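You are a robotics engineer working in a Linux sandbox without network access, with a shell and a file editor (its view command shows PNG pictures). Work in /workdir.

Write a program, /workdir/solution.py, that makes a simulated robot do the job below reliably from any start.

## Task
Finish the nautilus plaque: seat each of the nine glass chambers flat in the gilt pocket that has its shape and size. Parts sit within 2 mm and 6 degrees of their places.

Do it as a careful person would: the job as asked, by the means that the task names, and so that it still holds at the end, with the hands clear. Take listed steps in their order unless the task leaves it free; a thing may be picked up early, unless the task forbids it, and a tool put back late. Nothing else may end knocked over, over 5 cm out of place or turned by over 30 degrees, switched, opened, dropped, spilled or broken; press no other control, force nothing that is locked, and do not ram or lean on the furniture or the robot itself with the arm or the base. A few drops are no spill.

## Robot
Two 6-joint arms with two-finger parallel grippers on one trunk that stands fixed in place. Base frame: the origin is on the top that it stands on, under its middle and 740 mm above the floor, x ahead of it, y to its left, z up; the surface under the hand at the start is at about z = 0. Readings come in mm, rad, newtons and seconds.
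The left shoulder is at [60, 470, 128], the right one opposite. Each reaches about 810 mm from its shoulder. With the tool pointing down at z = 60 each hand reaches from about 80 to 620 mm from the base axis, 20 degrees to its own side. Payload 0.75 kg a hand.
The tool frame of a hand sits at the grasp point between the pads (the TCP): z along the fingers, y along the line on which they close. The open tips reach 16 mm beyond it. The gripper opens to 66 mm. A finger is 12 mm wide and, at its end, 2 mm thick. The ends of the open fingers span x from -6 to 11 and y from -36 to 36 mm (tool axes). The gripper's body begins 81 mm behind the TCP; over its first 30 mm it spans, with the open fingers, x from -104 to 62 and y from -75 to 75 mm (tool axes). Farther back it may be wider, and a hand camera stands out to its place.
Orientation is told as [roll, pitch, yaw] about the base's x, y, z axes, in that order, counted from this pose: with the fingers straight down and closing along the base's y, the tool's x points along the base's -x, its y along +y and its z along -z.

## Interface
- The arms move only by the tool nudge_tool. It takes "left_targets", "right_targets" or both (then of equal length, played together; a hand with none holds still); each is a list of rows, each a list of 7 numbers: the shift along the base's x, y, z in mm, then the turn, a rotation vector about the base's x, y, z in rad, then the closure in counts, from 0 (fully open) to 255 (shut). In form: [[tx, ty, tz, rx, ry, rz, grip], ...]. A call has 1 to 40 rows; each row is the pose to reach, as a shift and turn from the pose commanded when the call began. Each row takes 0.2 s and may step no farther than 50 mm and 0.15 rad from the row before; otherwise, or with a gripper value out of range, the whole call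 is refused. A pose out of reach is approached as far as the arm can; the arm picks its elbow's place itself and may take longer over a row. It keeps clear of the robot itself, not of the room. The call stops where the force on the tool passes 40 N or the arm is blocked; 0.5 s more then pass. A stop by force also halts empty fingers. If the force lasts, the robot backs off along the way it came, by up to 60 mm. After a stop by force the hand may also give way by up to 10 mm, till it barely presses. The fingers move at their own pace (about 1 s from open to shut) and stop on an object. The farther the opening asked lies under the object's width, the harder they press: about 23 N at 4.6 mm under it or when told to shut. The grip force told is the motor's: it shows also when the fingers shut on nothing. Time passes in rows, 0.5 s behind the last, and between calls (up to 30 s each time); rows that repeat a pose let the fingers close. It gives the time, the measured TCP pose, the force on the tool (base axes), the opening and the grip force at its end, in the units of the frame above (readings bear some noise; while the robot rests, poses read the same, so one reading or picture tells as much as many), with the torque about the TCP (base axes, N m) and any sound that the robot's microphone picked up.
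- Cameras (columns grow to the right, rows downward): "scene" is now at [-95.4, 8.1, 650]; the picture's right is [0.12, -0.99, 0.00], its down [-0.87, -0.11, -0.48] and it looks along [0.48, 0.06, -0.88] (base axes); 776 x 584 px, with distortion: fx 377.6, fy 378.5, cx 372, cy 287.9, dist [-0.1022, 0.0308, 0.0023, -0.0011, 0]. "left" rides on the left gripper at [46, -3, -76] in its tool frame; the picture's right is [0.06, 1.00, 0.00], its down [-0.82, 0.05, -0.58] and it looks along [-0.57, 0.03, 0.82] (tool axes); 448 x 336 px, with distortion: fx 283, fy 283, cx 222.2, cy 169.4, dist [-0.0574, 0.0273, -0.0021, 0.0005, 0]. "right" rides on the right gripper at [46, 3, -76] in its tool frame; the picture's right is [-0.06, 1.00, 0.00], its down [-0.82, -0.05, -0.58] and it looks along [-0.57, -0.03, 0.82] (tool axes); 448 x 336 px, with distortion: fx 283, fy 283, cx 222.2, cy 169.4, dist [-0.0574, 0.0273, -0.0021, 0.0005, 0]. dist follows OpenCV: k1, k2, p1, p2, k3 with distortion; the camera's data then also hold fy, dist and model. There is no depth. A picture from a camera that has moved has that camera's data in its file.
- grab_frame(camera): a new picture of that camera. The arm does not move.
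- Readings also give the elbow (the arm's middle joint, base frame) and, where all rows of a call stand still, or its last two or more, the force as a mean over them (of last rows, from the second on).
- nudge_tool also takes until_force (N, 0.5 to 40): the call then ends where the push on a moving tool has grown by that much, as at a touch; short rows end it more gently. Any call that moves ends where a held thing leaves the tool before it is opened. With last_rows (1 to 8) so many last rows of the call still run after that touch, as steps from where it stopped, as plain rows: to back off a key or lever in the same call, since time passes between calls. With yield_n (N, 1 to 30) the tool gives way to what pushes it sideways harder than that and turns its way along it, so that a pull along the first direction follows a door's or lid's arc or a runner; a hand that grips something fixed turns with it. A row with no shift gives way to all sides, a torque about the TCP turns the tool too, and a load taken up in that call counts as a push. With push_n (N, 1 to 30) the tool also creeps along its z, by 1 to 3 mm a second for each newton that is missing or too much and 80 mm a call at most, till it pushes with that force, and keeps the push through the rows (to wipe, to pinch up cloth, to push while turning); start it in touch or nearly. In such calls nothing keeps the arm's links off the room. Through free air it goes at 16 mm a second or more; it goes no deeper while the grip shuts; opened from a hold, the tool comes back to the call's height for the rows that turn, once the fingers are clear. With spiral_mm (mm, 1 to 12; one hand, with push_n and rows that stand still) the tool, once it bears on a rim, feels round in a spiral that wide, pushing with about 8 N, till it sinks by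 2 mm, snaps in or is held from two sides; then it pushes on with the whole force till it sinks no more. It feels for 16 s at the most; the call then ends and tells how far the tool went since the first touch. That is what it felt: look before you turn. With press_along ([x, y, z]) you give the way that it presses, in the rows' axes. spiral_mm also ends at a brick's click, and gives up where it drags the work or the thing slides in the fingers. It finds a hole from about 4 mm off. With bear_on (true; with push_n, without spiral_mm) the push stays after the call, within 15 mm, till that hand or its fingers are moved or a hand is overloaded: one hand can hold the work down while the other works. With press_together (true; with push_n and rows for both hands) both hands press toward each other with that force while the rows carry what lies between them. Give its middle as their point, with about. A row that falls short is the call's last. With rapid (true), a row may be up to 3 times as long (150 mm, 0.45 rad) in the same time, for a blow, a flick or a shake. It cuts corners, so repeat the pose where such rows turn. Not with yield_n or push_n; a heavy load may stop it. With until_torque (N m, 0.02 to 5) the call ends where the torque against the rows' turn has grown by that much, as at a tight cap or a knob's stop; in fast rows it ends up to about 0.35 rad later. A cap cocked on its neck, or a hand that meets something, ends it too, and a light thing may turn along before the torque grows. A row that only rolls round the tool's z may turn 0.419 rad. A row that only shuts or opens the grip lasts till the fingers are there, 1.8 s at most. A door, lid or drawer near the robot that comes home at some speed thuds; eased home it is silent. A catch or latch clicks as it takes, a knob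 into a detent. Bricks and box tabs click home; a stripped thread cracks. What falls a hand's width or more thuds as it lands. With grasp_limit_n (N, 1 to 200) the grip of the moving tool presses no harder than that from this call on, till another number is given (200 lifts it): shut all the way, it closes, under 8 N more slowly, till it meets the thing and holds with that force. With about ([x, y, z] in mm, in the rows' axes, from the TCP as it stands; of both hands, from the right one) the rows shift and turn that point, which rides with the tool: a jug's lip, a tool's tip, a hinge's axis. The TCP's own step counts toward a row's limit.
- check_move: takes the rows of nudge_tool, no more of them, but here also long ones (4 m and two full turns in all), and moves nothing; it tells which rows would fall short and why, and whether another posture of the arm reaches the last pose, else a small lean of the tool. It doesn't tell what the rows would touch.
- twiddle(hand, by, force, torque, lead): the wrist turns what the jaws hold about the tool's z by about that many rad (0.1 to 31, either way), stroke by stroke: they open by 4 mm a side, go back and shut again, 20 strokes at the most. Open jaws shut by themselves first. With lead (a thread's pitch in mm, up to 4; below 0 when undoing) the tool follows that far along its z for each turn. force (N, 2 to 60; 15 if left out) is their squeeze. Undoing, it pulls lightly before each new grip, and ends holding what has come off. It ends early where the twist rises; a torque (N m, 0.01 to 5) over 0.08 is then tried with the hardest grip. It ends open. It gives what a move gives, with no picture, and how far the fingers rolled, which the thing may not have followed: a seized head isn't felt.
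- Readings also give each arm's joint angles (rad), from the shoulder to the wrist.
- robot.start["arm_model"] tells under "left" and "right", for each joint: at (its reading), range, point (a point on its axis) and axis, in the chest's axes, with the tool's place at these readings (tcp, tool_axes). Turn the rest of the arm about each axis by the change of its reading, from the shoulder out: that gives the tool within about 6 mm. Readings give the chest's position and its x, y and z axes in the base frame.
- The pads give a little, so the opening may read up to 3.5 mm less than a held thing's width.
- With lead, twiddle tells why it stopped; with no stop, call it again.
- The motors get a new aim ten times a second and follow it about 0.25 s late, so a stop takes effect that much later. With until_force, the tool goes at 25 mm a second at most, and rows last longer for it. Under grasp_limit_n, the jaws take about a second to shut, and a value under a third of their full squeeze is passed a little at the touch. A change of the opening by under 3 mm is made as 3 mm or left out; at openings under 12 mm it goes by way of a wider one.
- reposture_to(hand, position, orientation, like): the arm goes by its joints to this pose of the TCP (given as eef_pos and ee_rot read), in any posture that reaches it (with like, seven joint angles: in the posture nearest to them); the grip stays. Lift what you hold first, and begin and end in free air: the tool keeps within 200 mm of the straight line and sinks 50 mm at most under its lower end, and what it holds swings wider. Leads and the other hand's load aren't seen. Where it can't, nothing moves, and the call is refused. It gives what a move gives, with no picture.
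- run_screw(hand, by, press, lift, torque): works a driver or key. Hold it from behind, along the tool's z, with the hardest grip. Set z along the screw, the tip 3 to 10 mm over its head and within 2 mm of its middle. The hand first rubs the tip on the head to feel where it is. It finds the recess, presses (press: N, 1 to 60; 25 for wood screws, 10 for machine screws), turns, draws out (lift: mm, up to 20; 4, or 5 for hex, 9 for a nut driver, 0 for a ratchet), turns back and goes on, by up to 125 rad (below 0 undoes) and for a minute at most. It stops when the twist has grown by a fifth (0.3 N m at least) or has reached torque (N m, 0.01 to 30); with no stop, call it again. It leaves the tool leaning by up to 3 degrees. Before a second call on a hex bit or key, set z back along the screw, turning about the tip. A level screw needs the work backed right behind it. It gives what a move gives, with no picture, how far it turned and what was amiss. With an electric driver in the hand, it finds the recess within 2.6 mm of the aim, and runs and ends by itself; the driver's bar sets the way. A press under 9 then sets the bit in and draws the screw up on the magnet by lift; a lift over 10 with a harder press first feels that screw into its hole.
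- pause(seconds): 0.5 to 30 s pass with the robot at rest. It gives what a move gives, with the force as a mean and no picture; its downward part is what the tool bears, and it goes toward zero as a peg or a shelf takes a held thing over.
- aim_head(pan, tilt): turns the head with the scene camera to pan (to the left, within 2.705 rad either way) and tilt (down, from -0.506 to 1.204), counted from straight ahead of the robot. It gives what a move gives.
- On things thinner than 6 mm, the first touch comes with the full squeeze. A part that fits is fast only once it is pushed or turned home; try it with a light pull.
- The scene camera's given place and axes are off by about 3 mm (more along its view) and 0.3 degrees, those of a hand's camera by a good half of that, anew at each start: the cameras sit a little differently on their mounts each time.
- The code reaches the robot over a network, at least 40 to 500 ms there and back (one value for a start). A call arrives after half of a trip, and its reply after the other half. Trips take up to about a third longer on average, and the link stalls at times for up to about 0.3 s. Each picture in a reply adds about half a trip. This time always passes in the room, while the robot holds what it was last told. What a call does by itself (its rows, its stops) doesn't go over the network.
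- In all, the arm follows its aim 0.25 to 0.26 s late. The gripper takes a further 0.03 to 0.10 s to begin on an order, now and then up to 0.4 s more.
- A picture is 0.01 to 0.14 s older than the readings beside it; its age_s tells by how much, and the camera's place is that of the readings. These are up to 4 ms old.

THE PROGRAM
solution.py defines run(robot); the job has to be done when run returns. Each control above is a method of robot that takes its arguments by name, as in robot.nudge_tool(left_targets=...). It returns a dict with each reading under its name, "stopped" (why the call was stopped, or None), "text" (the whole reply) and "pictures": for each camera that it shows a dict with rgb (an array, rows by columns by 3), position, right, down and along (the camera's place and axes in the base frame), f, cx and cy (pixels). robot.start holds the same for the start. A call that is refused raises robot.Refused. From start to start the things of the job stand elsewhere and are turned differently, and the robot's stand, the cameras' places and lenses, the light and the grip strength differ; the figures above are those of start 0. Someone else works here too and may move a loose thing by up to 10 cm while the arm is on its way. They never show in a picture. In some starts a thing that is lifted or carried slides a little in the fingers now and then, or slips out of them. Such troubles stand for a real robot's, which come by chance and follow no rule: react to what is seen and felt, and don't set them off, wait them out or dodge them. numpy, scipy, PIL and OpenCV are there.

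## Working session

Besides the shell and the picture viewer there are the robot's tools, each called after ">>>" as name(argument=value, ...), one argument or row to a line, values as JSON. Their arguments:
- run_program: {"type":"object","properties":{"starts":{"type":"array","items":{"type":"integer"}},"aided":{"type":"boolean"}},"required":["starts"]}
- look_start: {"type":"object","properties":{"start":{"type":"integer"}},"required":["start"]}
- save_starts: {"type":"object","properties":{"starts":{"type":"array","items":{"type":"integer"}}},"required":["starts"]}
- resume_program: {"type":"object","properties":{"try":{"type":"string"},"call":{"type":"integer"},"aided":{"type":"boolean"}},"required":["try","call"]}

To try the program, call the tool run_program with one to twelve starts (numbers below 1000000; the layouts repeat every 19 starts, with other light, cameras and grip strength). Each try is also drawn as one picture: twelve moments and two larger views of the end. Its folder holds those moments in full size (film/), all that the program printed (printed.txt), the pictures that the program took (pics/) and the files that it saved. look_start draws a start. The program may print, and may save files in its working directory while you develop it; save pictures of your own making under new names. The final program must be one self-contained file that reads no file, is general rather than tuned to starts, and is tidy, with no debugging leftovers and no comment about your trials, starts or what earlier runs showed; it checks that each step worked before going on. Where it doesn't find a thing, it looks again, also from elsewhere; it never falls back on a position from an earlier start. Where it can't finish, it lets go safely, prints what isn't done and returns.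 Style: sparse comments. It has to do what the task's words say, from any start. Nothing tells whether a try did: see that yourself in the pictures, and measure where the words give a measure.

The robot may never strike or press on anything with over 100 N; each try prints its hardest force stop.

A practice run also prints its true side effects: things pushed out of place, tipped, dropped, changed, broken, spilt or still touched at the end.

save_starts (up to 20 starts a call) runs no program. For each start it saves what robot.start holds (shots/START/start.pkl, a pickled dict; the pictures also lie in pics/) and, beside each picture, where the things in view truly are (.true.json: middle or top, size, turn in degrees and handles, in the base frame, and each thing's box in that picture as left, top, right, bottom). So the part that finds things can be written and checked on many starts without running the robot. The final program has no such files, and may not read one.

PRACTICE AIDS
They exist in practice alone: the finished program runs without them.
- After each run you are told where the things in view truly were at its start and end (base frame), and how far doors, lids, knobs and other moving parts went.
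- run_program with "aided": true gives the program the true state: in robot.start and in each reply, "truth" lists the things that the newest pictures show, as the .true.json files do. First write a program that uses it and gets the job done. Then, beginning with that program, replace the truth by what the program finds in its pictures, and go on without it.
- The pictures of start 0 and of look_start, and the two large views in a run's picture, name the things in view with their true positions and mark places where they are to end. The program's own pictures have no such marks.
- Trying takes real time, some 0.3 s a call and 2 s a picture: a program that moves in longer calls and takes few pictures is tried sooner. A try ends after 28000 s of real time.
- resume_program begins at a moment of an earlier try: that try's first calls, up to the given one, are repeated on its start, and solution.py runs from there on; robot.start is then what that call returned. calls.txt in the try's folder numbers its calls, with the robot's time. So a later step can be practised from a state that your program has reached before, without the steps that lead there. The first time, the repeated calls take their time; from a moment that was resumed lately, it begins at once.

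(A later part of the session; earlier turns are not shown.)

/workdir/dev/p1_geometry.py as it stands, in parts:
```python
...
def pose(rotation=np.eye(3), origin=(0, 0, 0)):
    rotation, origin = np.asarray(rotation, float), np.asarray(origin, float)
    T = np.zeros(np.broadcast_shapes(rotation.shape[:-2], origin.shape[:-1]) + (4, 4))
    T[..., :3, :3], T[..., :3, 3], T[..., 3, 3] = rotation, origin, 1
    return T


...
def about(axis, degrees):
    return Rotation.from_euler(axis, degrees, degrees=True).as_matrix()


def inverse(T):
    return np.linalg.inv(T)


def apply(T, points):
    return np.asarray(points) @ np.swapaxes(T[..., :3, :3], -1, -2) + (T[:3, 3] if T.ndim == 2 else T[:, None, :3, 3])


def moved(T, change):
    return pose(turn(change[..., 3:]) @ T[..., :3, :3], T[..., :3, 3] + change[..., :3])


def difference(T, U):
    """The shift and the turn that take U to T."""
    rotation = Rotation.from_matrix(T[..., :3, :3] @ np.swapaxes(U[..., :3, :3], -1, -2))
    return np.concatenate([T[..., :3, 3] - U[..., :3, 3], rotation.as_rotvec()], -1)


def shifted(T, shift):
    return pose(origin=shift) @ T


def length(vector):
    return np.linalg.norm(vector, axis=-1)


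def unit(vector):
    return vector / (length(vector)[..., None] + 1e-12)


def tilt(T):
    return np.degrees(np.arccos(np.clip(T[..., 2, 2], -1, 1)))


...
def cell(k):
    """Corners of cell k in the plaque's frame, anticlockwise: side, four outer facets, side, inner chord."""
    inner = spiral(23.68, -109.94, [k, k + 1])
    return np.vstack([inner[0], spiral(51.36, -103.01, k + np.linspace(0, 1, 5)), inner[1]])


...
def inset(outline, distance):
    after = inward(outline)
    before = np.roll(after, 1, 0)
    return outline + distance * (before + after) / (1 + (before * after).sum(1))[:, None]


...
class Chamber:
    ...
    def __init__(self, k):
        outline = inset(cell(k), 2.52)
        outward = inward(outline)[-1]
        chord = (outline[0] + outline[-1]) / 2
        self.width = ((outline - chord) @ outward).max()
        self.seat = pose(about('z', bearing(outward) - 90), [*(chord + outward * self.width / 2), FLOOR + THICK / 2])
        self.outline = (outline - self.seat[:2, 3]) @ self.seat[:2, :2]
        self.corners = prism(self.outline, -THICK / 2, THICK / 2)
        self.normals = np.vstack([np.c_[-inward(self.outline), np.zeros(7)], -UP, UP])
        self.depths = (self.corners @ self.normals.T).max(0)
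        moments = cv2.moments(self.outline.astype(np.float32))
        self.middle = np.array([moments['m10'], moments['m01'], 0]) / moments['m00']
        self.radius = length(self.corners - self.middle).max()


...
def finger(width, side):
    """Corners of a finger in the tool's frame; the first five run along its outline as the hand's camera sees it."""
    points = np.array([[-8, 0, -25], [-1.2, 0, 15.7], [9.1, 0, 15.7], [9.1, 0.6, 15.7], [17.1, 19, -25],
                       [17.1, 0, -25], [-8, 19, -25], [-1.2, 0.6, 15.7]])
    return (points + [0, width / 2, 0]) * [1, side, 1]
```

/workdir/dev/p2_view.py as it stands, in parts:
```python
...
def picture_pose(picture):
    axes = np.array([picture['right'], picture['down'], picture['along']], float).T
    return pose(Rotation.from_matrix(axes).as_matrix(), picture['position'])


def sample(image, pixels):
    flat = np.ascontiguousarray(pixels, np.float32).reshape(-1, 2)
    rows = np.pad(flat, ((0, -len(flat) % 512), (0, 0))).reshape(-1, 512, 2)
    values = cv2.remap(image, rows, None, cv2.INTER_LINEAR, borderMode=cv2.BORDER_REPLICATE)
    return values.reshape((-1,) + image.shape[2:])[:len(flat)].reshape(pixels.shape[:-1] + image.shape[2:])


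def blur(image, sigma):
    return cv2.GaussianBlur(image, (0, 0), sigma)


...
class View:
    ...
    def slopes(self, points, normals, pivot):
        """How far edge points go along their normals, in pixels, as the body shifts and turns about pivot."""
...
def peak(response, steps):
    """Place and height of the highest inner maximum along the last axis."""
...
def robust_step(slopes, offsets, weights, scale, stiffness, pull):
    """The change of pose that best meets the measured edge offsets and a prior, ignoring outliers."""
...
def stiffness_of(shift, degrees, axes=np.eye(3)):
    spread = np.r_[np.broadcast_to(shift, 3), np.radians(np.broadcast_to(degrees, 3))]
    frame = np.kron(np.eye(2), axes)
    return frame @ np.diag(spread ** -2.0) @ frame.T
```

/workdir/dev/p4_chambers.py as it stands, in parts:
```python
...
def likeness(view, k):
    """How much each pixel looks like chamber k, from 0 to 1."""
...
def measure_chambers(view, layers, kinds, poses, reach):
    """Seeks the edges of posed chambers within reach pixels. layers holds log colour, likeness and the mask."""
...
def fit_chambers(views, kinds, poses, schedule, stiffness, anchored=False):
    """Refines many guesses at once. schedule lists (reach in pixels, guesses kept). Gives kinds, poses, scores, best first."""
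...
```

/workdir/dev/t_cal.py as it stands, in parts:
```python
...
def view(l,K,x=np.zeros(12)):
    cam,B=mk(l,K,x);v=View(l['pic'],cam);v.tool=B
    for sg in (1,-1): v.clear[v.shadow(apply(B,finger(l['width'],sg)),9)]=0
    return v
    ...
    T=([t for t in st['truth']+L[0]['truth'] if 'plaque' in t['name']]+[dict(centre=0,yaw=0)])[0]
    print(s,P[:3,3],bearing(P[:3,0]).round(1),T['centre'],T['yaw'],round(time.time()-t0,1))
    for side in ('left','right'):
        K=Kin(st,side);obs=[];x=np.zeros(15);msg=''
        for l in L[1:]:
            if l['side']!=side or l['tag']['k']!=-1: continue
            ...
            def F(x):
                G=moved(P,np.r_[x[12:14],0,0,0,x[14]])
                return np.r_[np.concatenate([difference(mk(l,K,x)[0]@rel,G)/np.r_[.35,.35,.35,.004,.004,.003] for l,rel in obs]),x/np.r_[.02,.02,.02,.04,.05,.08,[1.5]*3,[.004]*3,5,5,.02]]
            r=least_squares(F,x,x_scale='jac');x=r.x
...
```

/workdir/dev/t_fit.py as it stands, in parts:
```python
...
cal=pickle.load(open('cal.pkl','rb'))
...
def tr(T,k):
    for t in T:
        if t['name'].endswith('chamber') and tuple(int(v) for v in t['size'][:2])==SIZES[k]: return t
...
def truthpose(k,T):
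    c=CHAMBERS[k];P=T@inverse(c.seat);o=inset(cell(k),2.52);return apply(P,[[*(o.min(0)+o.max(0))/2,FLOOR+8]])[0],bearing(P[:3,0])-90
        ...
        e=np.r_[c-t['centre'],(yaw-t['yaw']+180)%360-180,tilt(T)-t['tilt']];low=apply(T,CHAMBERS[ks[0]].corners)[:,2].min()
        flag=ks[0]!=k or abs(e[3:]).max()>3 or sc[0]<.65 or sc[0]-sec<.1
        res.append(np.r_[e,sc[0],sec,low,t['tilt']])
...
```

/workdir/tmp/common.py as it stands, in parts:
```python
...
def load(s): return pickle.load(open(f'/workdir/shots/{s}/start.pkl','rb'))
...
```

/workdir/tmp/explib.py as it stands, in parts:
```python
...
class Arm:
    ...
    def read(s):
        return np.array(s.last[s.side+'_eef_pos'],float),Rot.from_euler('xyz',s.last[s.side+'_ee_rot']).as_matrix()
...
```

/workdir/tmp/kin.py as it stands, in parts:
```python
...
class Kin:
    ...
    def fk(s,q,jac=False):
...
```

View /workdir/dev/m1.png

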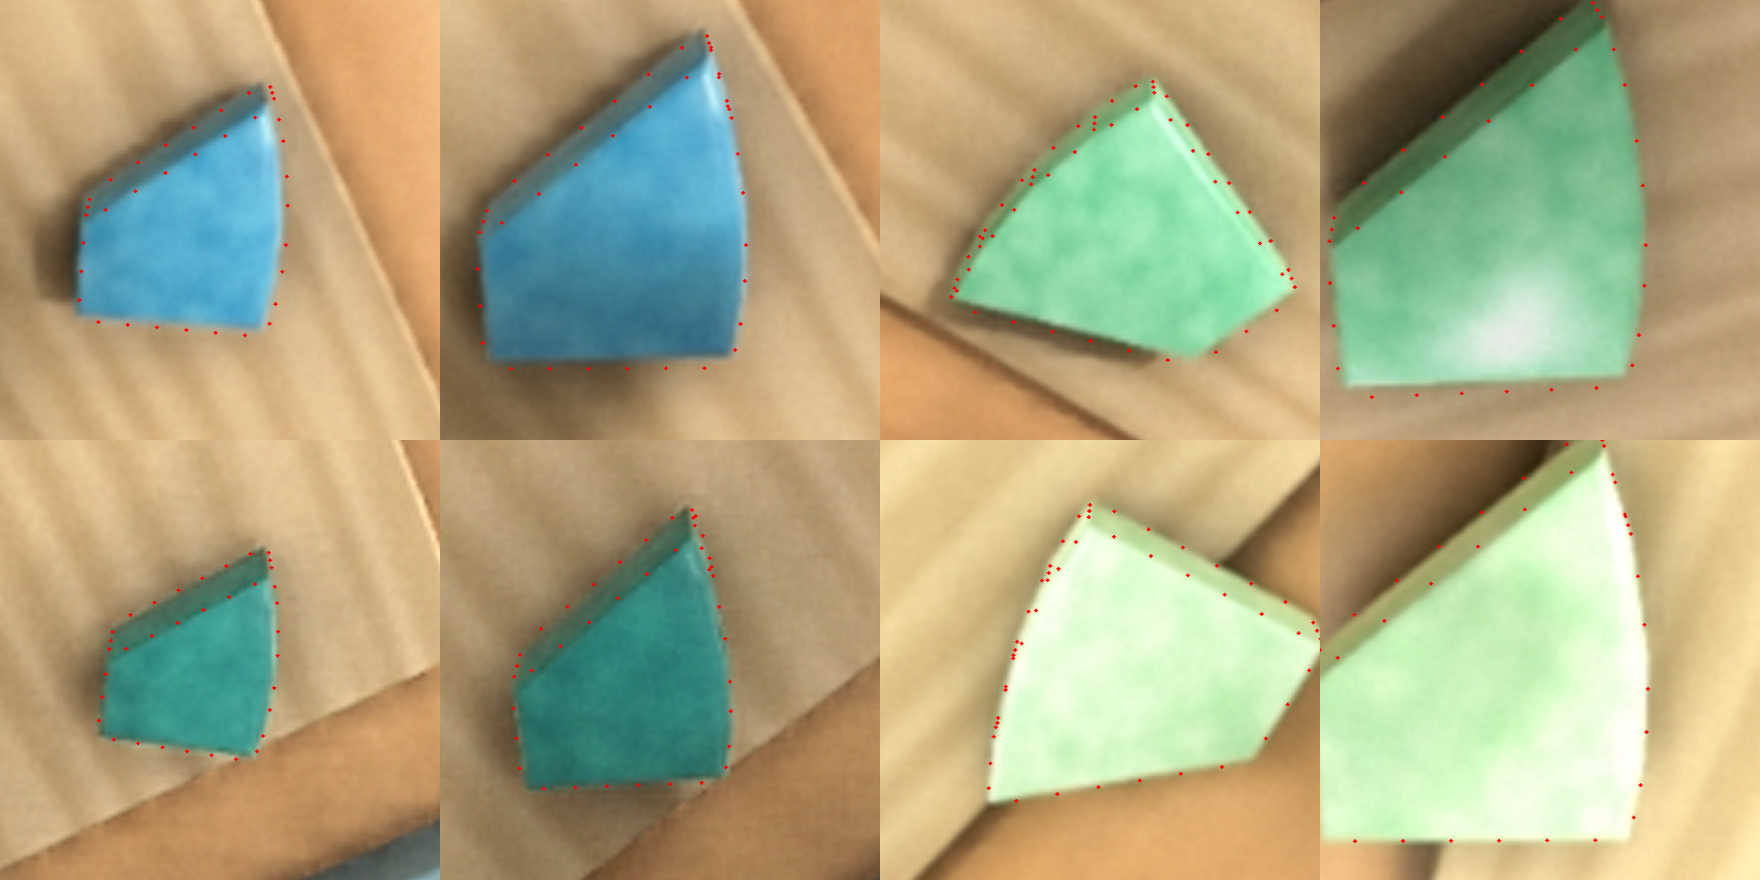

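```bash
cd /workdir/dev && cat > t_shape.py <<'E'
from t_fit import *
import t_cal
D=[]
for s in S:
    st,L=pickle.load(open(f'/workdir/runs/009_start{s}/log.pkl','rb'))
    for k in range(9):
        ls=[l for l in L[1:] if l['tag']['k']==k];side=ls[0]['side'];K=Kin(st,side);t=tr(ls[0]['truth'],k)
        if t is None or t['tilt']!=0: continue
        T=pose(about('z',t['yaw']+90))@CHAMBERS[k].seat;T=shifted(T,t['centre']-truthpose(k,T)[0])
        for l in ls:
            v=view(l,K,cal[s,side]);D.append([v,k,T,likeness(v,k)])
first,second,fraction,fa,fb,share=CHAMBER_EDGES
par=np.array([2.6,2.9,8.,0,0])
for it in range(5):
    for k,c in enumerate(CHAMBERS):
        o=lambda d:(inset(cell(k),d)-c.seat[:2,3])@c.seat[:2,:2]
        CORNERS[k]=np.vstack([np.c_[o(par[0]),np.full(7,-8.)],np.c_[o(par[1]),np.full(7,par[2])]])
    rows=[];A=[];B=[]
    for d in D:
        v,k,T,like=d
        _,P,sc=fit_chambers([v],[k],T[None],[(r,1) for r in ((16,12,8,5,3,2,2) if it==0 else (3,2,2))],stiffness_of((4,4,.01),(.01,.01,10)),True);d[2]=T=P[0]
        sl,off,stg,span=(a[0] for a in measure_chambers(v,(v.log,like,v.clear),np.array([k]),P,2.5))
        n=CHAMBERS[k].normals[fa]@T[:3,:3].T;g=(sl[:,:3]*n).sum(1);C=apply(T,CORNERS[k]);sight=unit(v.camera[:3,3]-C[first]*(1-fraction[:,None])-C[second]*fraction[:,None]);a=(sight*n).sum(1)
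        ok=(span>0)&(stg>.3)&(fb>=7);top=fb==8
        J=np.c_[-g*~top,-g*top,sl[:,2]*top][ok];Q=sl[ok][:,[0,1,5]];w=1/(1+(off[ok]/.7)**2)
        Pj=np.eye(ok.sum())-Q@np.linalg.solve((Q.T*w)@Q+1e-6*np.eye(3),Q.T*w)
        A.append(np.sqrt(w)[:,None]*(Pj@J));B.append(np.sqrt(w)*(Pj@off[ok]))
        rows.append(np.c_[np.full(len(a),k),fa,top,a,off/np.where(abs(g)>.01,g,1)][ok])
    d=np.linalg.lstsq(np.vstack(A),np.concatenate(B),rcond=None)[0];par[:3]+=d*1.3;print(par,np.median(abs(np.concatenate(B))))
R=np.vstack(rows)
for top in (1,0):
    print('top' if top else 'bottom',[(round(lo,2),np.median(R[m,4]).round(2).item(),int(m.sum())) for lo in np.arange(-.6,.6,.1).tolist() if (m:=(R[:,2]==top)&(R[:,3]>lo)&(R[:,3]<=lo+.1)).sum()>10])
print('edge',[np.median(R[(R[:,1]==e)&(R[:,2]==1)&(R[:,3]<0),4]).round(2).item() for e in range(7)])
print('k',[np.median(R[(R[:,0]==e)&(R[:,2]==1)&(R[:,3]<0),4]).round(2).item() for e in range(9)])
E
python t_shape.py
```

```text
[3.02 2.92 8.18 0.   0.  ] 0.29722785202667185
[3.09 2.9  8.01 0.   0.  ] 0.2752848510266397
[3.13 2.89 7.99 0.   0.  ] 0.27538198992023044
[3.14 2.89 7.96 0.   0.  ] 0.27838155691540944
[3.14 2.88 7.96 0.   0.  ] 0.27826671531782415
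top [(-0.5, -0.05, 379), (-0.4, 0.0, 469), (-0.3, -0.02, 311), (-0.2, 0.06, 618), (-0.1, 0.06, 518), (0.1, -0.07, 347), (0.2, -0.01, 498)]
bottom [(-0.0, 0.15, 232), (0.1, -0.01, 540), (0.2, -0.12, 369)]
edge [-0.03, -0.01, 0.05, 0.05, 0.01, 0.03, 0.15]
k [-0.15, -0.19, -0.0, 0.13, 0.29, 0.1, 0.13, -0.01, -0.07]
```

```bash
cd /workdir/dev && sed -i 's/inset(cell(k), 2.52)/inset(cell(k), 2.95)/' p1_geometry.py && sed -i 's/abs(e\[3:\]).max()>3 or sc\[0\]<.65 or sc\[0\]-sec<.1/(abs(e[3])>3 and t["tilt"]<60) or abs(e[4])>4 or sc[0]<.62 or sc[0]-sec<.06/' t_fit.py && python t_fit.py
```

```text
19 0 0 [ 1.09  0.28 -1.35  0.13 11.04] tilt 0 sc 0.76 0.71 low 3.9 spot 0.71 t 0.4
19 1 1 [-0.27  0.27 -2.77  1.53  6.18] tilt 0 sc 0.70 0.65 low 3.2 spot 0.72 t 0.4
19 2 2 [ 0.97  0.29  0.46 -0.4   5.01] tilt 0 sc 0.71 0.58 low 6.7 spot 0.69 t 0.4
19 3 3 [ 0.64 -0.27 -4.06 -3.87 15.11] tilt 0 sc 0.81 0.73 low -0.9 spot 0.72 t 0.2
19 6 6 [ 0.5  -0.52 -0.41 -0.99  5.71] tilt 0 sc 0.64 0.44 low 5.4 spot 0.69 t 0.2
19 7 7 [ 0.22 -0.37 -3.68 -1.44  4.39] tilt 0 sc 0.74 0.61 low 1.6 spot 0.66 t 0.2
20 0 0 [ -1.09  -1.58  -0.55 -85.8   -2.3 ] tilt 90 sc 0.56 0.53 low -0.9 spot 0.67 t 0.4
20 1 1 [-0.7   4.4  -1.89  0.08 10.35] tilt 0 sc 0.82 0.80 low 3.6 spot 0.72 t 0.4
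20 2 2 [ 0.12 -1.68 -3.54 -2.42  8.22] tilt 0 sc 0.79 0.60 low 2.5 spot 0.72 t 0.4
20 5 5 [ 1.7   5.57 -2.5  -0.97 18.59] tilt 0 sc 0.82 0.62 low -0.9 spot 0.69 t 0.2
21 0 0 [ 0.6   0.91 -6.64 -3.07  6.52] tilt 0 sc 0.81 0.71 low 0.2 spot 0.73 t 0.4
21 3 3 [-2.52  0.5  -0.4  -1.69  6.64] tilt 0 sc 0.74 0.60 low 5.5 spot 0.72 t 0.2
21 4 4 [ 0.68  2.4  -1.66 -1.69 10.23] tilt 0 sc 0.71 0.65 low 2.9 spot 0.72 t 0.2
21 5 5 [-3.16  3.66 -5.28  4.92 -7.59] tilt 23 sc 0.64 0.47 low -3.8 spot 0.67 t 0.2
21 8 8 [-0.08  2.15 -3.09 -1.34  5.42] tilt 0 sc 0.66 0.42 low 2.0 spot 0.57 t 0.2
23 0 0 [-5.74  0.17 -1.55 -2.82  2.61] tilt 0 sc 0.63 0.62 low 5.7 spot 0.71 t 0.4
23 2 2 [-4.98 -0.19 -1.19 -2.3   4.42] tilt 0 sc 0.79 0.55 low 5.2 spot 0.73 t 0.4
23 4 4 [-4.79  1.12  0.23  0.19  5.96] tilt 0 sc 0.68 0.65 low 6.7 spot 0.71 t 0.2
23 5 5 [-0.39  2.74 -0.5  -0.92  5.51] tilt 0 sc 0.68 0.46 low 5.1 spot 0.70 t 0.2
24 0 0 [-7.48 -2.83 -1.65  0.1  10.86] tilt 0 sc 0.57 0.51 low 5.0 spot 0.68 t 0.4
24 1 1 [ 0.4   0.47 -4.93  0.82  6.04] tilt 0 sc 0.87 0.79 low 1.7 spot 0.72 t 0.4
24 3 3 [ 0.59 -1.1  -1.19  8.09  7.61] tilt 25 sc 0.64 0.63 low -3.1 spot 0.61 t 0.2
24 4 4 [-7.86 -0.92  1.86 -3.5   1.27] tilt 20 sc 0.89 0.73 low 0.9 spot 0.65 t 0.2
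24 8 8 [-8.18 -0.69  0.69  4.73  2.  ] tilt 21 sc 0.75 0.61 low -0.9 spot 0.66 t 0.2
25 0 0 [-4.34 -3.66 -2.63 -1.25  4.06] tilt 0 sc 0.80 0.67 low 4.2 spot 0.64 t 0.4
25 1 1 [-5.75  2.2  -1.32 -2.16 15.83] tilt 0 sc 0.78 0.61 low 2.2 spot 0.72 t 0.4
25 2 2 [-5.45 -3.43  0.92 -1.3   4.4 ] tilt 0 sc 0.72 0.54 low 7.8 spot 0.71 t 0.4
25 7 7 [-4.99  1.06 -1.46  1.82  6.58] tilt 16 sc 0.79 0.67 low 0.4 spot 0.67 t 0.2
25 8 8 [-4.08 -3.09 -2.34  4.97 -2.44] tilt 26 sc 0.69 0.54 low -4.2 spot 0.61 t 0.2
29 0 0 [ 0.99  3.37 -2.75  0.34  5.19] tilt 0 sc 0.83 0.54 low 3.8 spot 0.69 t 0.4
29 1 1 [  0.95  -0.64  -5.6  -32.33  34.61] tilt 34 sc 0.62 0.57 low -11.3 spot 0.73 t 0.4
29 2 2 [ 0.86  3.28 -1.14  1.51  5.1 ] tilt 0 sc 0.76 0.74 low 5.6 spot 0.71 t 0.4
29 3 3 [-0.06 -0.91  0.13 -1.59  6.04] tilt 0 sc 0.83 0.71 low 6.2 spot 0.73 t 0.2
29 6 6 [-0.35  2.13 -1.24  1.74  2.38] tilt 14 sc 0.61 0.54 low -2.4 spot 0.71 t 0.2
29 7 7 [ 0.24 -0.68 -0.35 -1.8   8.43] tilt 0 sc 0.77 0.48 low 2.6 spot 0.68 t 0.2
31 0 0 [-0.74  1.59 -1.33  1.8   9.73] tilt 0 sc 0.73 0.53 low 5.8 spot 0.67 t 0.4
31 1 1 [-0.17  1.5  -0.55 -4.05 -1.35] tilt 23 sc 0.61 0.54 low -1.7 spot 0.71 t 0.4
31 3 3 [-1.53  2.37 -0.17  9.17 -1.26] tilt 33 sc 0.67 0.51 low -0.8 spot 0.70 t 0.2
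31 5 5 [-0.68  1.66  1.04 -1.28  4.56] tilt 0 sc 0.82 0.69 low 7.2 spot 0.72 t 0.2
31 7 7 [0.17 1.58 1.53 0.72 8.93] tilt 0 sc 0.68 0.56 low 6.5 spot 0.68 t 0.2
32 1 1 [ 7.08  1.22 -1.35 -0.24 10.8 ] tilt 0 sc 0.74 0.65 low 3.4 spot 0.71 t 0.4
32 2 1 [ 0.82  4.59  0.76 90.57 -2.22] tilt 90 sc 0.54 0.53 low 0.1 spot 0.61 t 0.4
32 3 3 [ 6.61  0.65 -0.21 -1.62  7.15] tilt 0 sc 0.75 0.65 low 5.6 spot 0.71 t 0.2
32 6 6 [ 1.13  1.05 -0.48 -0.67  5.43] tilt 0 sc 0.77 0.55 low 5.4 spot 0.71 t 0.2
34 0 0 [-0.88 -1.63 -0.26  1.21 14.28] tilt 0 sc 0.63 0.54 low -3.2 spot 0.68 t 0.5
34 1 1 [ 0.24 -0.03 -2.76 -3.87 -1.53] tilt 24 sc 0.61 0.58 low -2.8 spot 0.73 t 0.4
34 2 2 [-1.17  0.07 -1.61  0.45  2.24] tilt 0 sc 0.39 0.37 low 5.9 spot 0.36 t 0.4
34 7 7 [-0.98 -0.   -1.5  -3.    2.8 ] tilt 14 sc 0.67 0.49 low -2.7 spot 0.67 t 0.2
35 0 0 [ 1.13 -2.94 -1.95  1.18 13.18] tilt 0 sc 0.77 0.55 low 4.0 spot 0.68 t 0.4
35 7 7 [-5.85 -3.88 -3.56 -2.98  8.82] tilt 0 sc 0.76 0.52 low -0.9 spot 0.66 t 0.2
37 2 2 [-1.63 -0.89 -0.19 -4.92  0.75] tilt 24 sc 0.77 0.61 low -0.3 spot 0.67 t 0.4
37 3 3 [-4.31 -1.38 -2.59 -4.2  -0.32] tilt 29 sc 0.85 0.59 low -3.0 spot 0.71 t 0.2
37 5 5 [-5.94 -2.35 -2.14 -5.74 -0.1 ] tilt 22 sc 0.79 0.54 low -2.6 spot 0.71 t 0.2
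37 6 6 [-2.05 -0.34  0.3  -1.05  4.36] tilt 0 sc 0.70 0.53 low 6.7 spot 0.63 t 0.2
[[-7.46 -3.65 -5.56 -5.63 -2.29  0.56  0.39 -4.18  0.  ]
 [-3.72 -0.78 -1.67 -1.33  1.14  0.68  0.52  0.09  0.  ]
 [-0.86  0.28 -0.54 -0.4   2.52  0.75  0.56  5.12  0.  ]
 [ 0.43  2.07  0.25  0.22  5.45  0.8   0.62  6.86  3.  ]
 [ 6.71  4.34  2.86  7.65 15.73  0.88  0.75 10.38 33.86]]
```

```bash
cd /workdir/dev && cat >> p2_view.py <<'E'
def fit_fingers(view, tool, width):
    """The shift, in the tool's axes, of the fingers as the picture shows them; None if they aren't seen well."""
    rows = []
    for side in (1, -1):
        corners = finger(width, side)
        for a, b, fractions, outward in ((1, 2, np.linspace(0.2, 0.8, 6), (0, -side, 0)),
                                         (1, 0, np.linspace(0.06, 0.6, 10), (0, -side, 0)),
                                         (3, 4, np.linspace(0.06, 0.5, 10), (1, 0, 0))):
            rows += [(corners[a] + (corners[b] - corners[a]) * u, unit(corners[b] - corners[a]), outward) for u in fractions]
    points, tangents, outward = (np.array(column, float) for column in zip(*rows))
    image = blur(view.rgb.max(2), 0.6)
    seen = tool
    for reach in (14, 8, 4, 2, 2):
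        placed = apply(seen, points)
        pixels, across, _ = view.across(placed, tangents @ tool[:3, :3].T, outward @ tool[:3, :3].T)
        steps = np.arange(-reach - 1, reach + 1.01, 0.5)
        values = sample(image, pixels[:, None] + across[:, None] * steps[:, None])
        offsets, strength = peak((values[:, 2:] - values[:, :-2]) * (values[:, :-2] < 150), steps[1:-1])
        seen = moved(seen, robust_step(view.slopes(placed, across, seen[:3, 3]), offsets, 1.0 * (strength > 8),
                                       0.2 + reach / 6, stiffness_of(3, 1e-3), difference(tool, seen)))
    if np.mean((strength > 8) & (abs(offsets) < 1)) < 0.7:
        return None
    return (seen[:3, 3] - tool[:3, 3]) @ tool[:3, :3]


E
python - <<'E'
s=open('/workdir/dev/t_cal.py').read()
s=s.replace("K=Kin(st,side);obs=[];x=np.zeros(15);msg=''","""K=Kin(st,side);obs=[];x=np.zeros(15);msg=''
        fs=[fit_fingers(v:=view(l,K),v.tool,l['width']) for l in L[1:] if l['side']==side];m0=-np.median([f for f in fs if f is not None],0);msg=f"{sum(f is None for f in fs)} {np.std([f for f in fs if f is not None],0)}";x[6:9]=m0""")
s=s.replace("x/np.r_[.02,.02,.02,.04,.05,.08,[1.5]*3,","(x-np.r_[[0]*6,m0,[0]*6])/np.r_[.02,.02,.02,.04,.05,.08,[.3]*3,")
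s=s.replace("    print(s,P[:3,3]","    0 and print(s,P[:3,3]")
open('/workdir/dev/t_cal.py','w').write(s)
E
python t_cal.py
cat > t_inc.py <<'E'
from t_fit import *
out=[]
for s in S:
    st,L=pickle.load(open(f'/workdir/runs/009_start{s}/log.pkl','rb'))
    for k in range(9):
        ls=[l for l in L[1:] if l['tag']['k']==k];side=ls[0]['side'];K=Kin(st,side);t=tr(ls[0]['truth'],k)
        if t is None or t['tilt']!=0: continue
        T=pose(about('z',t['yaw']+90))@CHAMBERS[k].seat;T=shifted(T,t['centre']-truthpose(k,T)[0]);r=[];q=[]
        for l in ls:
            v=view(l,K,cal[s,side])
            _,P,sc=fit_chambers([v],[k],T[None],[(r,1) for r in (16,14,12,8,5,3,2,2)],stiffness_of((4,4,.01),(.01,.01,10)));r.append(P[0])
            _,P2,sc2=fit_chambers([v],[k],P,[(r,1) for r in (4,3,3,2,2,2)],stiffness_of(4,10));q+=[sc[0],sc2[0],P2[0,2,3]-P[0,2,3],tilt(P2[0])]
        d=difference(*r);out.append(np.r_[length(d[:2]),np.degrees(d[5]),q])
print(np.percentile(out,[2,10,25,50,75,90,98],axis=0))
E
python t_inc.py
```

```text
   left 0 [0.64 0.42 0.16] 340 0.97 281 0.95 291 0.96 [ 1.11  0.17  0.03 -2.29 -0.57 -3.83] [ 1.47 -2.48  0.5 ] [1.83 2.02] 0.3
   right 0 [0.25 0.17 0.15] 356 0.96 237 0.91 330 0.98 [ 0.73  0.12  0.15 -1.1  -0.55 -0.95] [ 0.11 -2.5  -1.09] [2.   1.55] 0.7
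   left 0 [0.59 0.49 0.15] 346 0.96 272 0.93 295 0.98 [ 0.08 -0.07  0.32  0.48 -0.05  1.92] [1.27 0.75 0.13] [ 0.96 -0.86] 0.4
   right 0 [0.14 0.27 0.26] 355 0.98 228 0.93 344 0.99 [-0.46 -0.31  0.26  2.83 -0.84 -3.47] [ 0.85  0.08 -0.22] [1.06 4.32] 0.7
   left 0 [0.54 0.69 0.2 ] 340 0.98 270 0.96 299 0.97 [ 0.6   0.03  0.64 -1.8  -1.57  0.72] [-1.11 -1.31 -0.44] [ 3.79 -4.18] 1.2
   right 0 [0.21 0.26 0.12] 370 0.97 246 0.91 318 0.96 [ 0.56  0.14 -0.4  -1.06  0.84 -0.15] [ 1.47  0.68 -1.52] [-0.47 -4.91] 0.5
   left 0 [0.56 0.68 0.15] 354 0.97 287 0.94 286 0.97 [ 0.93  0.31 -0.02 -2.27  0.66  1.37] [-1.66 -0.66  1.54] [2.07 2.65] 1.2
   right 0 [0.21 0.3  0.32] 348 0.98 234 0.94 345 0.98 [ 0.27 -0.3  -0.06  1.83 -0.94  1.48] [-0.61  0.04 -0.8 ] [4.56 6.71] 1.0
   left 0 [0.7  0.47 0.13] 373 0.99 293 0.95 287 0.98 [-1.34 -0.02 -0.05  2.71  2.2  -0.19] [-1.07 -0.46  1.2 ] [-2.15 -0.61] 1.1
   right 0 [0.16 0.39 0.28] 349 0.98 232 0.91 324 0.98 [ 0.69 -0.1   0.46 -0.13 -1.47  4.51] [-0.33 -0.62 -1.5 ] [2.73 2.21] 1.1
   left 0 [0.54 1.   0.24] 404 0.98 232 0.94 137 0.99 [-0.77 -0.16  0.42  2.65  1.43  1.8 ] [-0.09  0.49  1.97] [-0.84 -2.87] 0.6
   right 0 [0.3  0.29 0.17] 276 0.99 206 0.96 413 0.99 [-0.67 -0.31  0.4   2.28  1.2  -0.36] [-0.91 -0.27 -1.26] [-1.41  1.17] 0.9
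   left 0 [0.6  0.38 0.15] 331 0.98 280 0.98 290 0.97 [ 1.55  0.52  0.24 -4.6  -0.77 -1.4 ] [-1.46  1.84  0.15] [2.31 2.7 ] 0.8
   right 0 [0.24 0.2  0.18] 367 0.98 238 0.93 324 0.98 [ 0.56  0.03  0.09 -1.45 -0.38 -0.18] [-1.33 -0.48  0.09] [1.09 0.05] 0.6
   left 0 [0.67 0.58 0.19] 340 0.98 276 0.97 288 0.97 [-0.16 -0.08  0.29  0.24 -0.55  0.16] [-2.86  0.65  0.4 ] [ 1.77 -3.38] 1.2
   right 0 [0.23 0.25 0.34] 391 0.99 276 0.95 324 0.96 [ 0.21  0.19 -0.56 -1.31  0.86 -2.45] [2.51 0.56 0.97] [ 0.23 -3.05] 0.9
   left 1 [0.58 0.53 0.25] 363 0.99 264 0.94 285 0.97 [-0.66  0.1  -0.11  0.13  0.92 -3.69] [-0.34 -0.33 -0.42] [-1.76 -1.32] 0.6
   right 0 [0.18 0.18 0.18] 359 0.97 238 0.93 349 0.98 [ 0.68  0.11 -0.19 -1.7  -1.95 -1.65] [ 1.51  1.43 -0.47] [ 2.37 -1.09] 0.6
   left 0 [0.58 0.7  0.17] 371 0.98 288 0.93 302 0.96 [-0.98  0.14  0.03  0.57  1.02 -2.15] [2.3  2.21 1.08] [-2.43  0.41] 1.0
   right 0 [0.17 0.3  0.24] 364 0.98 243 0.91 327 0.98 [-1.34  0.05 -0.26  2.64  1.12 -2.89] [1.25 0.97 0.79] [-3.19  0.37] 0.8
   left 0 [0.51 0.59 0.17] 314 0.98 382 0.98 294 0.97 [ 0.07  0.2  -0.66  0.84 -0.19 -3.1 ] [ 1.42  0.77 -0.73] [0.39 0.89] 0.8
   right 0 [0.25 0.24 0.12] 269 0.98 380 0.96 233 0.97 [-0.03  0.1   0.18 -2.46  2.24  2.46] [ 1.37  0.92 -1.8 ] [-1.98 -1.39] 1.0
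   left 0 [0.71 0.51 0.2 ] 281 0.97 394 1.00 276 0.98 [ 0.77  0.38 -0.11 -2.41  0.11  0.6 ] [-0.41 -0.32  0.97] [1.6  2.87] 1.0
   right 0 [0.22 0.21 0.18] 291 0.98 391 0.99 244 0.98 [-0.26 -0.06  0.06 -0.31  1.79  0.41] [ 0.85  1.14 -3.84] [-0.15  2.26] 1.4
[[ 0.14 -1.08  0.49  0.69 -7.17  0.56  0.33  0.52 -3.85  0.38]
 [ 0.25 -0.45  0.59  0.72 -4.82  1.02  0.51  0.61 -2.26  0.77]
 [ 0.36 -0.05  0.66  0.79 -2.17  1.7   0.58  0.71 -0.69  1.41]
 [ 0.67  0.33  0.73  0.83 -0.26  2.85  0.69  0.79  0.36  2.44]
 [ 1.08  1.    0.79  0.86  1.67  4.71  0.75  0.84  1.19  3.83]
 [ 1.95  1.68  0.81  0.89  2.39  7.66  0.81  0.86  1.75  6.89]
 [ 2.87  2.23  0.85  0.9   4.01 12.62  0.84  0.88  2.67 14.9 ]]
```

```bash
cd /workdir/dev && cat > t_m.py <<'E'
from t_fit import *
for s in (19,24):
    st,L=pickle.load(open(f'/workdir/runs/009_start{s}/log.pkl','rb'))
    for side in ('left','right'):
        K=Kin(st,side);M0=None;print(s,side)
        for l in L[1:]:
            if l['side']!=side: continue
            M=inverse(pose(*K.fk(l['q'])[::-1]))@picture_pose(l['pic']);M0=M if M0 is None else M0
            v=view(l,K);print(M[:3,3],np.degrees(difference(M,M0)[3:]),fit_fingers(v,v.tool,l['width']),np.degrees(l['q']).round(),l['pic']['age_s'])
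    if s==19: print(st['arm_model']['left'])
    break
E
python t_m.py
```

```text
19 left
[ 46.35  -2.12 -76.17] [0. 0. 0.] [-1.42  2.55 -0.64] [ 70.  -3. 115.  -0.  68.   0.] 0.019
[ 46.5   -1.77 -75.9 ] [ 0.07 -0.02 -0.11] [-1.32  2.92 -0.16] [ 70.   3. 115.   0.  61.  -4.] 0.038
[ 45.98  -2.12 -76.2 ] [ 0.12 -0.04 -0.19] [-1.8   2.59 -0.44] [ 55.  -5. 117.  -0.  68.  -0.] 0.03
[ 47.32  -2.62 -76.2 ] [ 0.05  0.01 -0.18] [-0.42  2.19 -0.55] [  55.    2.  117.    0.   61. -118.] 0.028
[ 45.92  -2.04 -76.3 ] [ 0.1  -0.06 -0.12] [-1.9   2.62 -0.66] [ 53. -27. 137.  -0.  70.   1.] 0.022
[ 47.08  -2.19 -76.05] [ 0.05  0.02 -0.1 ] [-0.59  2.47 -0.61] [ 53. -20. 141.   0.  60. -74.] 0.025
[ 46.18  -2.04 -76.24] [ 0.1  -0.05 -0.16] [-1.63  2.68 -0.5 ] [ 49.   9. 101.  -0.  71.   0.] 0.036
[ 47.29  -3.32 -76.23] [-0.01  0.07 -0.13] [-0.33  1.52 -0.51] [  48.   14.  102.    0.   65. -151.] 0.04
[ 45.84  -2.56 -76.25] [ 0.07  0.03 -0.02] [-1.87  2.03 -0.56] [ 25.  -9. 122.  -1.  68.   1.] 0.021
[ 45.85  -2.4  -76.1 ] [ 0.09 -0.05 -0.08] [-1.95  2.24 -0.42] [ 25.  -3. 124.   0.  60.  -6.] 0.034
[ 46.23  -1.99 -76.13] [ 0.05 -0.01 -0.14] [-1.52  2.75 -0.3 ] [69. 29. 68. -0. 84.  9.] 0.021
[ 47.23  -2.51 -76.09] [ 0.02  0.05 -0.06] [-0.44  2.2  -0.28] [ 68.  28.  74.   0.  79. -81.] 0.041
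[ 45.45  -3.15 -76.12] [ 0.15  0.04 -0.13] [-2.27  1.51 -0.19] [72. 27. 75. -1. 80. 92.] 0.039
19 right
[ 46.18   2.63 -76.02] [0. 0. 0.] [-0.21  2.48  0.97] [ 50.  -9. 121.  -0.  67.  -0.] 0.032
[ 46.55   3.09 -75.74] [-0.01 -0.04 -0.02] [0.11 2.97 1.14] [ 51.  -2. 122.  -1.  60.  85.] 0.027
[ 46.59   2.5  -75.96] [-0.09  0.04  0.02] [0.23 2.48 1.09] [ 62. -15. 128.   1.  69.  -1.] 0.04
[ 46.39   2.9  -75.86] [ 0.01  0.07 -0.05] [0.08 2.8  1.15] [ 63.  -9. 131.   0.  59.   7.] 0.043
[ 45.91   2.73 -75.74] [-0.08  0.02  0.08] [-0.45  2.61  1.23] [ 33. -10. 123.   0.  68.  -0.] 0.019
[ 46.4    2.59 -75.91] [-0.12 -0.03  0.01] [-0.01  2.61  0.99] [  32.   -3.  124.    0.   60. -127.] 0.017
[ 46.72   2.8  -75.68] [0.01 0.09 0.16] [0.44 2.46 1.38] [ 45. -32. 140.  -0.  72.   1.] 0.035
[ 46.36   2.9  -75.87] [-0.03 -0.04  0.03] [-0.08  2.75  1.03] [ 44. -24. 144.  -0.  61.  64.] 0.042
[ 46.03   2.8  -76.04] [ 0.02 -0.   -0.03] [-0.36  2.67  0.97] [69. 30. 67. -0. 85.  9.] 0.046
[ 46.47   2.42 -75.9 ] [-0.08  0.04 -0.04] [0.15 2.46 1.1 ] [ 69.  29.  74.   0.  79. -81.] 0.042
[ 46.29   3.09 -75.55] [ 0.01 -0.07  0.05] [-0.19  2.84  1.42] [72. 27. 75. -1. 80. 92.] 0.027
{'at': [0.18937, -0.09041, 0.0, 1.53467, -0.0007, 1.71234, 0.18832], 'range': [[-3.05433, 3.05433], [-1.81514, 1.22173], [0.0, 0.0], [0.03491, 3.10669], [-3.05433, 3.05433], [-1.8326, 2.19911], [-3.05433, 3.05433]], 'point': [[60.0, 470.0, -48.0], [60.0, 470.0, 0.0], [60.0, 470.0, 0.0], [91.6, 463.9, 304.2], [286.5, 426.6, 329.5], [383.9, 407.9, 342.1], [382.4, 408.3, 237.4]], 'axis': [[0.0, 0.0, -1.0], [0.1882, 0.9821, 0.0], [0.0, 0.0, 0.0], [0.1882, 0.9821, 0.0], [-0.9743, 0.1867, -0.1263], [0.1881, 0.9822, 0.0008], [0.0146, -0.0036, 0.9999]], 'slides': [False, False, False, False, False, False, False], 'tcp':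 [381.1, 408.7, 142.4], 'tool_axes': [[-0.9999, 0.0001, 0.0138], [0.0001, 1.0, 0.0036], [-0.0138, 0.0036, -0.9999]]}
```

```bash
cd /workdir && grep -rh -i "short\|check" runs/00[5-8]*/printed.txt | cut -c1-400 | head -8; python - <<'E'
import pickle
st,L=pickle.load(open('/workdir/runs/009_start19/log.pkl','rb'))
print([k for k in st]); print(st['head pan, tilt'], st['chest axes'], st['pictures'].keys())
import glob
for f in sorted(glob.glob('/workdir/runs/00[5-8]*/log.pkl')):
    x=pickle.load(open(f,'rb'));L=x[1] if isinstance(x,tuple) else x
    print(f,{str(l['reply'].get('stopped')) for l in L if 'reply' in l})
E
python - <<'E'
import pickle
for s in range(19):
    st=pickle.load(open(f'/workdir/shots/{s}/start.pkl','rb'));print(s,st['head pan, tilt'],st['left_eef_pos'],st['right_eef_pos'],st['left_ee_rot'],st['left_width'])
E
```

```text
{'stopped': None, 'text': 'left hand would fall short: row 1, 2 (row 1: the arm is stretched; short by 99.0 mm and 0.0 rad; no clear posture reaches the last pose from here)', 'left hand would fall short': 'row 1, 2 (row 1: the arm is stretched; short by 99.0 mm and 0.0 rad; no clear posture reaches the last pose from here)', 'truth': [{'name': 'teal glass chamber', 'centre': [229.0, 117.0, 6.0], 
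{'stopped': None, 'text': 'left hand would fall short: row 1, 2 (row 1: the arm is stretched; short by 53.0 mm and 0.0 rad; no clear posture reaches the last pose from here)', 'left hand would fall short': 'row 1, 2 (row 1: the arm is stretched; short by 53.0 mm and 0.0 rad; no clear posture reaches the last pose from here)', 'truth': [{'name': 'teal glass chamber', 'centre': [180.0, 268.0, 16.0],
['stopped', 'text', 'time_s', 'left_eef_pos', 'left_ee_rot', 'left_force', 'left_torque', 'left_width', 'left_grip_force', 'left_joint angles', 'left_elbow', 'right_eef_pos', 'right_ee_rot', 'right_force', 'right_torque', 'right_width', 'right_grip_force', 'right_joint angles', 'right_elbow', 'chest position', 'chest axes', 'head pan, tilt', 'truth', 'pictures', 'arm_model']
[0.003, 1.136] [[1.0, 0.0, 0.0], [0.0, 1.0, 0.0], [0.0, 0.0, 1.0]] dict_keys(['scene', 'right', 'left'])
/workdir/runs/008_start20/log.pkl {'None'}
/workdir/runs/008_start22/log.pkl {'None'}
0 [0.124, 1.07] [327.0, 487.6, 327.2] [395.6, -469.3, 203.5] [0.0, 0.014, 0.0] 65.9
1 [0.012, 1.047] [270.4, 400.0, 282.1] [395.3, -470.4, 203.1] [0.007, 0.009, -0.002] 65.9
2 [-0.038, 0.993] [272.1, 318.5, 347.7] [288.4, 8.6, 214.4] [0.009, 0.007, 0.0] 66.0
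3 [-0.12, 0.935] [312.7, 484.8, 242.2] [395.5, -469.4, 203.4] [-0.002, 0.012, 0.0] 65.9
4 [0.054, 1.201] [309.0, 353.3, 270.9] [395.4, -470.5, 203.2] [0.006, 0.009, -0.001] 65.9
5 [-0.007, 1.127] [373.9, 389.0, 255.8] [395.6, -469.9, 203.5] [0.002, 0.014, 0.0] 66.0
6 [-0.161, 1.201] [264.9, 323.0, 346.6] [395.3, -470.7, 203.4] [0.004, 0.011, -0.002] 66.1
7 [-0.141, 1.201] [340.8, 380.3, 271.7] [395.3, -470.7, 203.2] [0.005, 0.011, 0.0] 66.0
8 [0.122, 1.201] [354.9, 456.9, 237.9] [395.3, -468.8, 203.0] [0.002, 0.014, 0.0] 66.0
9 [0.026, 1.161] [300.9, 436.6, 289.6] [395.7, -469.3, 203.6] [0.003, 0.012, 0.0] 66.0
10 [0.017, 0.922] [351.1, 480.6, 305.2] [288.5, 2.6, 214.5] [0.0, 0.014, 0.0] 65.9
11 [-0.065, 1.112] [335.6, 470.2, 249.2] [395.2, -470.3, 203.2] [0.002, 0.014, 0.0] 65.9
12 [0.051, 1.124] [265.4, 412.9, 316.9] [395.7, -469.0, 203.4] [0.003, 0.009, 0.0] 66.0
13 [0.058, 1.201] [280.0, 347.0, 299.6] [395.4, -469.3, 203.3] [0.009, 0.009, -0.002] 66.1
14 [-0.075, 1.117] [331.1, 415.7, 311.2] [288.6, 5.4, 214.6] [0.004, 0.012, -0.002] 66.1
15 [0.073, 1.052] [298.3, 450.4, 264.0] [289.1, 3.6, 214.8] [0.002, 0.013, 0.0] 65.9
16 [-0.145, 1.016] [322.5, 445.1, 344.5] [289.1, 8.0, 214.9] [0.002, 0.012, 0.003] 66.0
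17 [0.026, 1.037] [316.9, 399.6, 314.4] [395.4, -469.2, 203.2] [0.003, 0.012, 0.0] 66.1
18 [-0.194, 1.201] [284.6, 307.1, 342.0] [288.9, 5.1, 214.3] [0.007, 0.009, 0.0] 65.9
```

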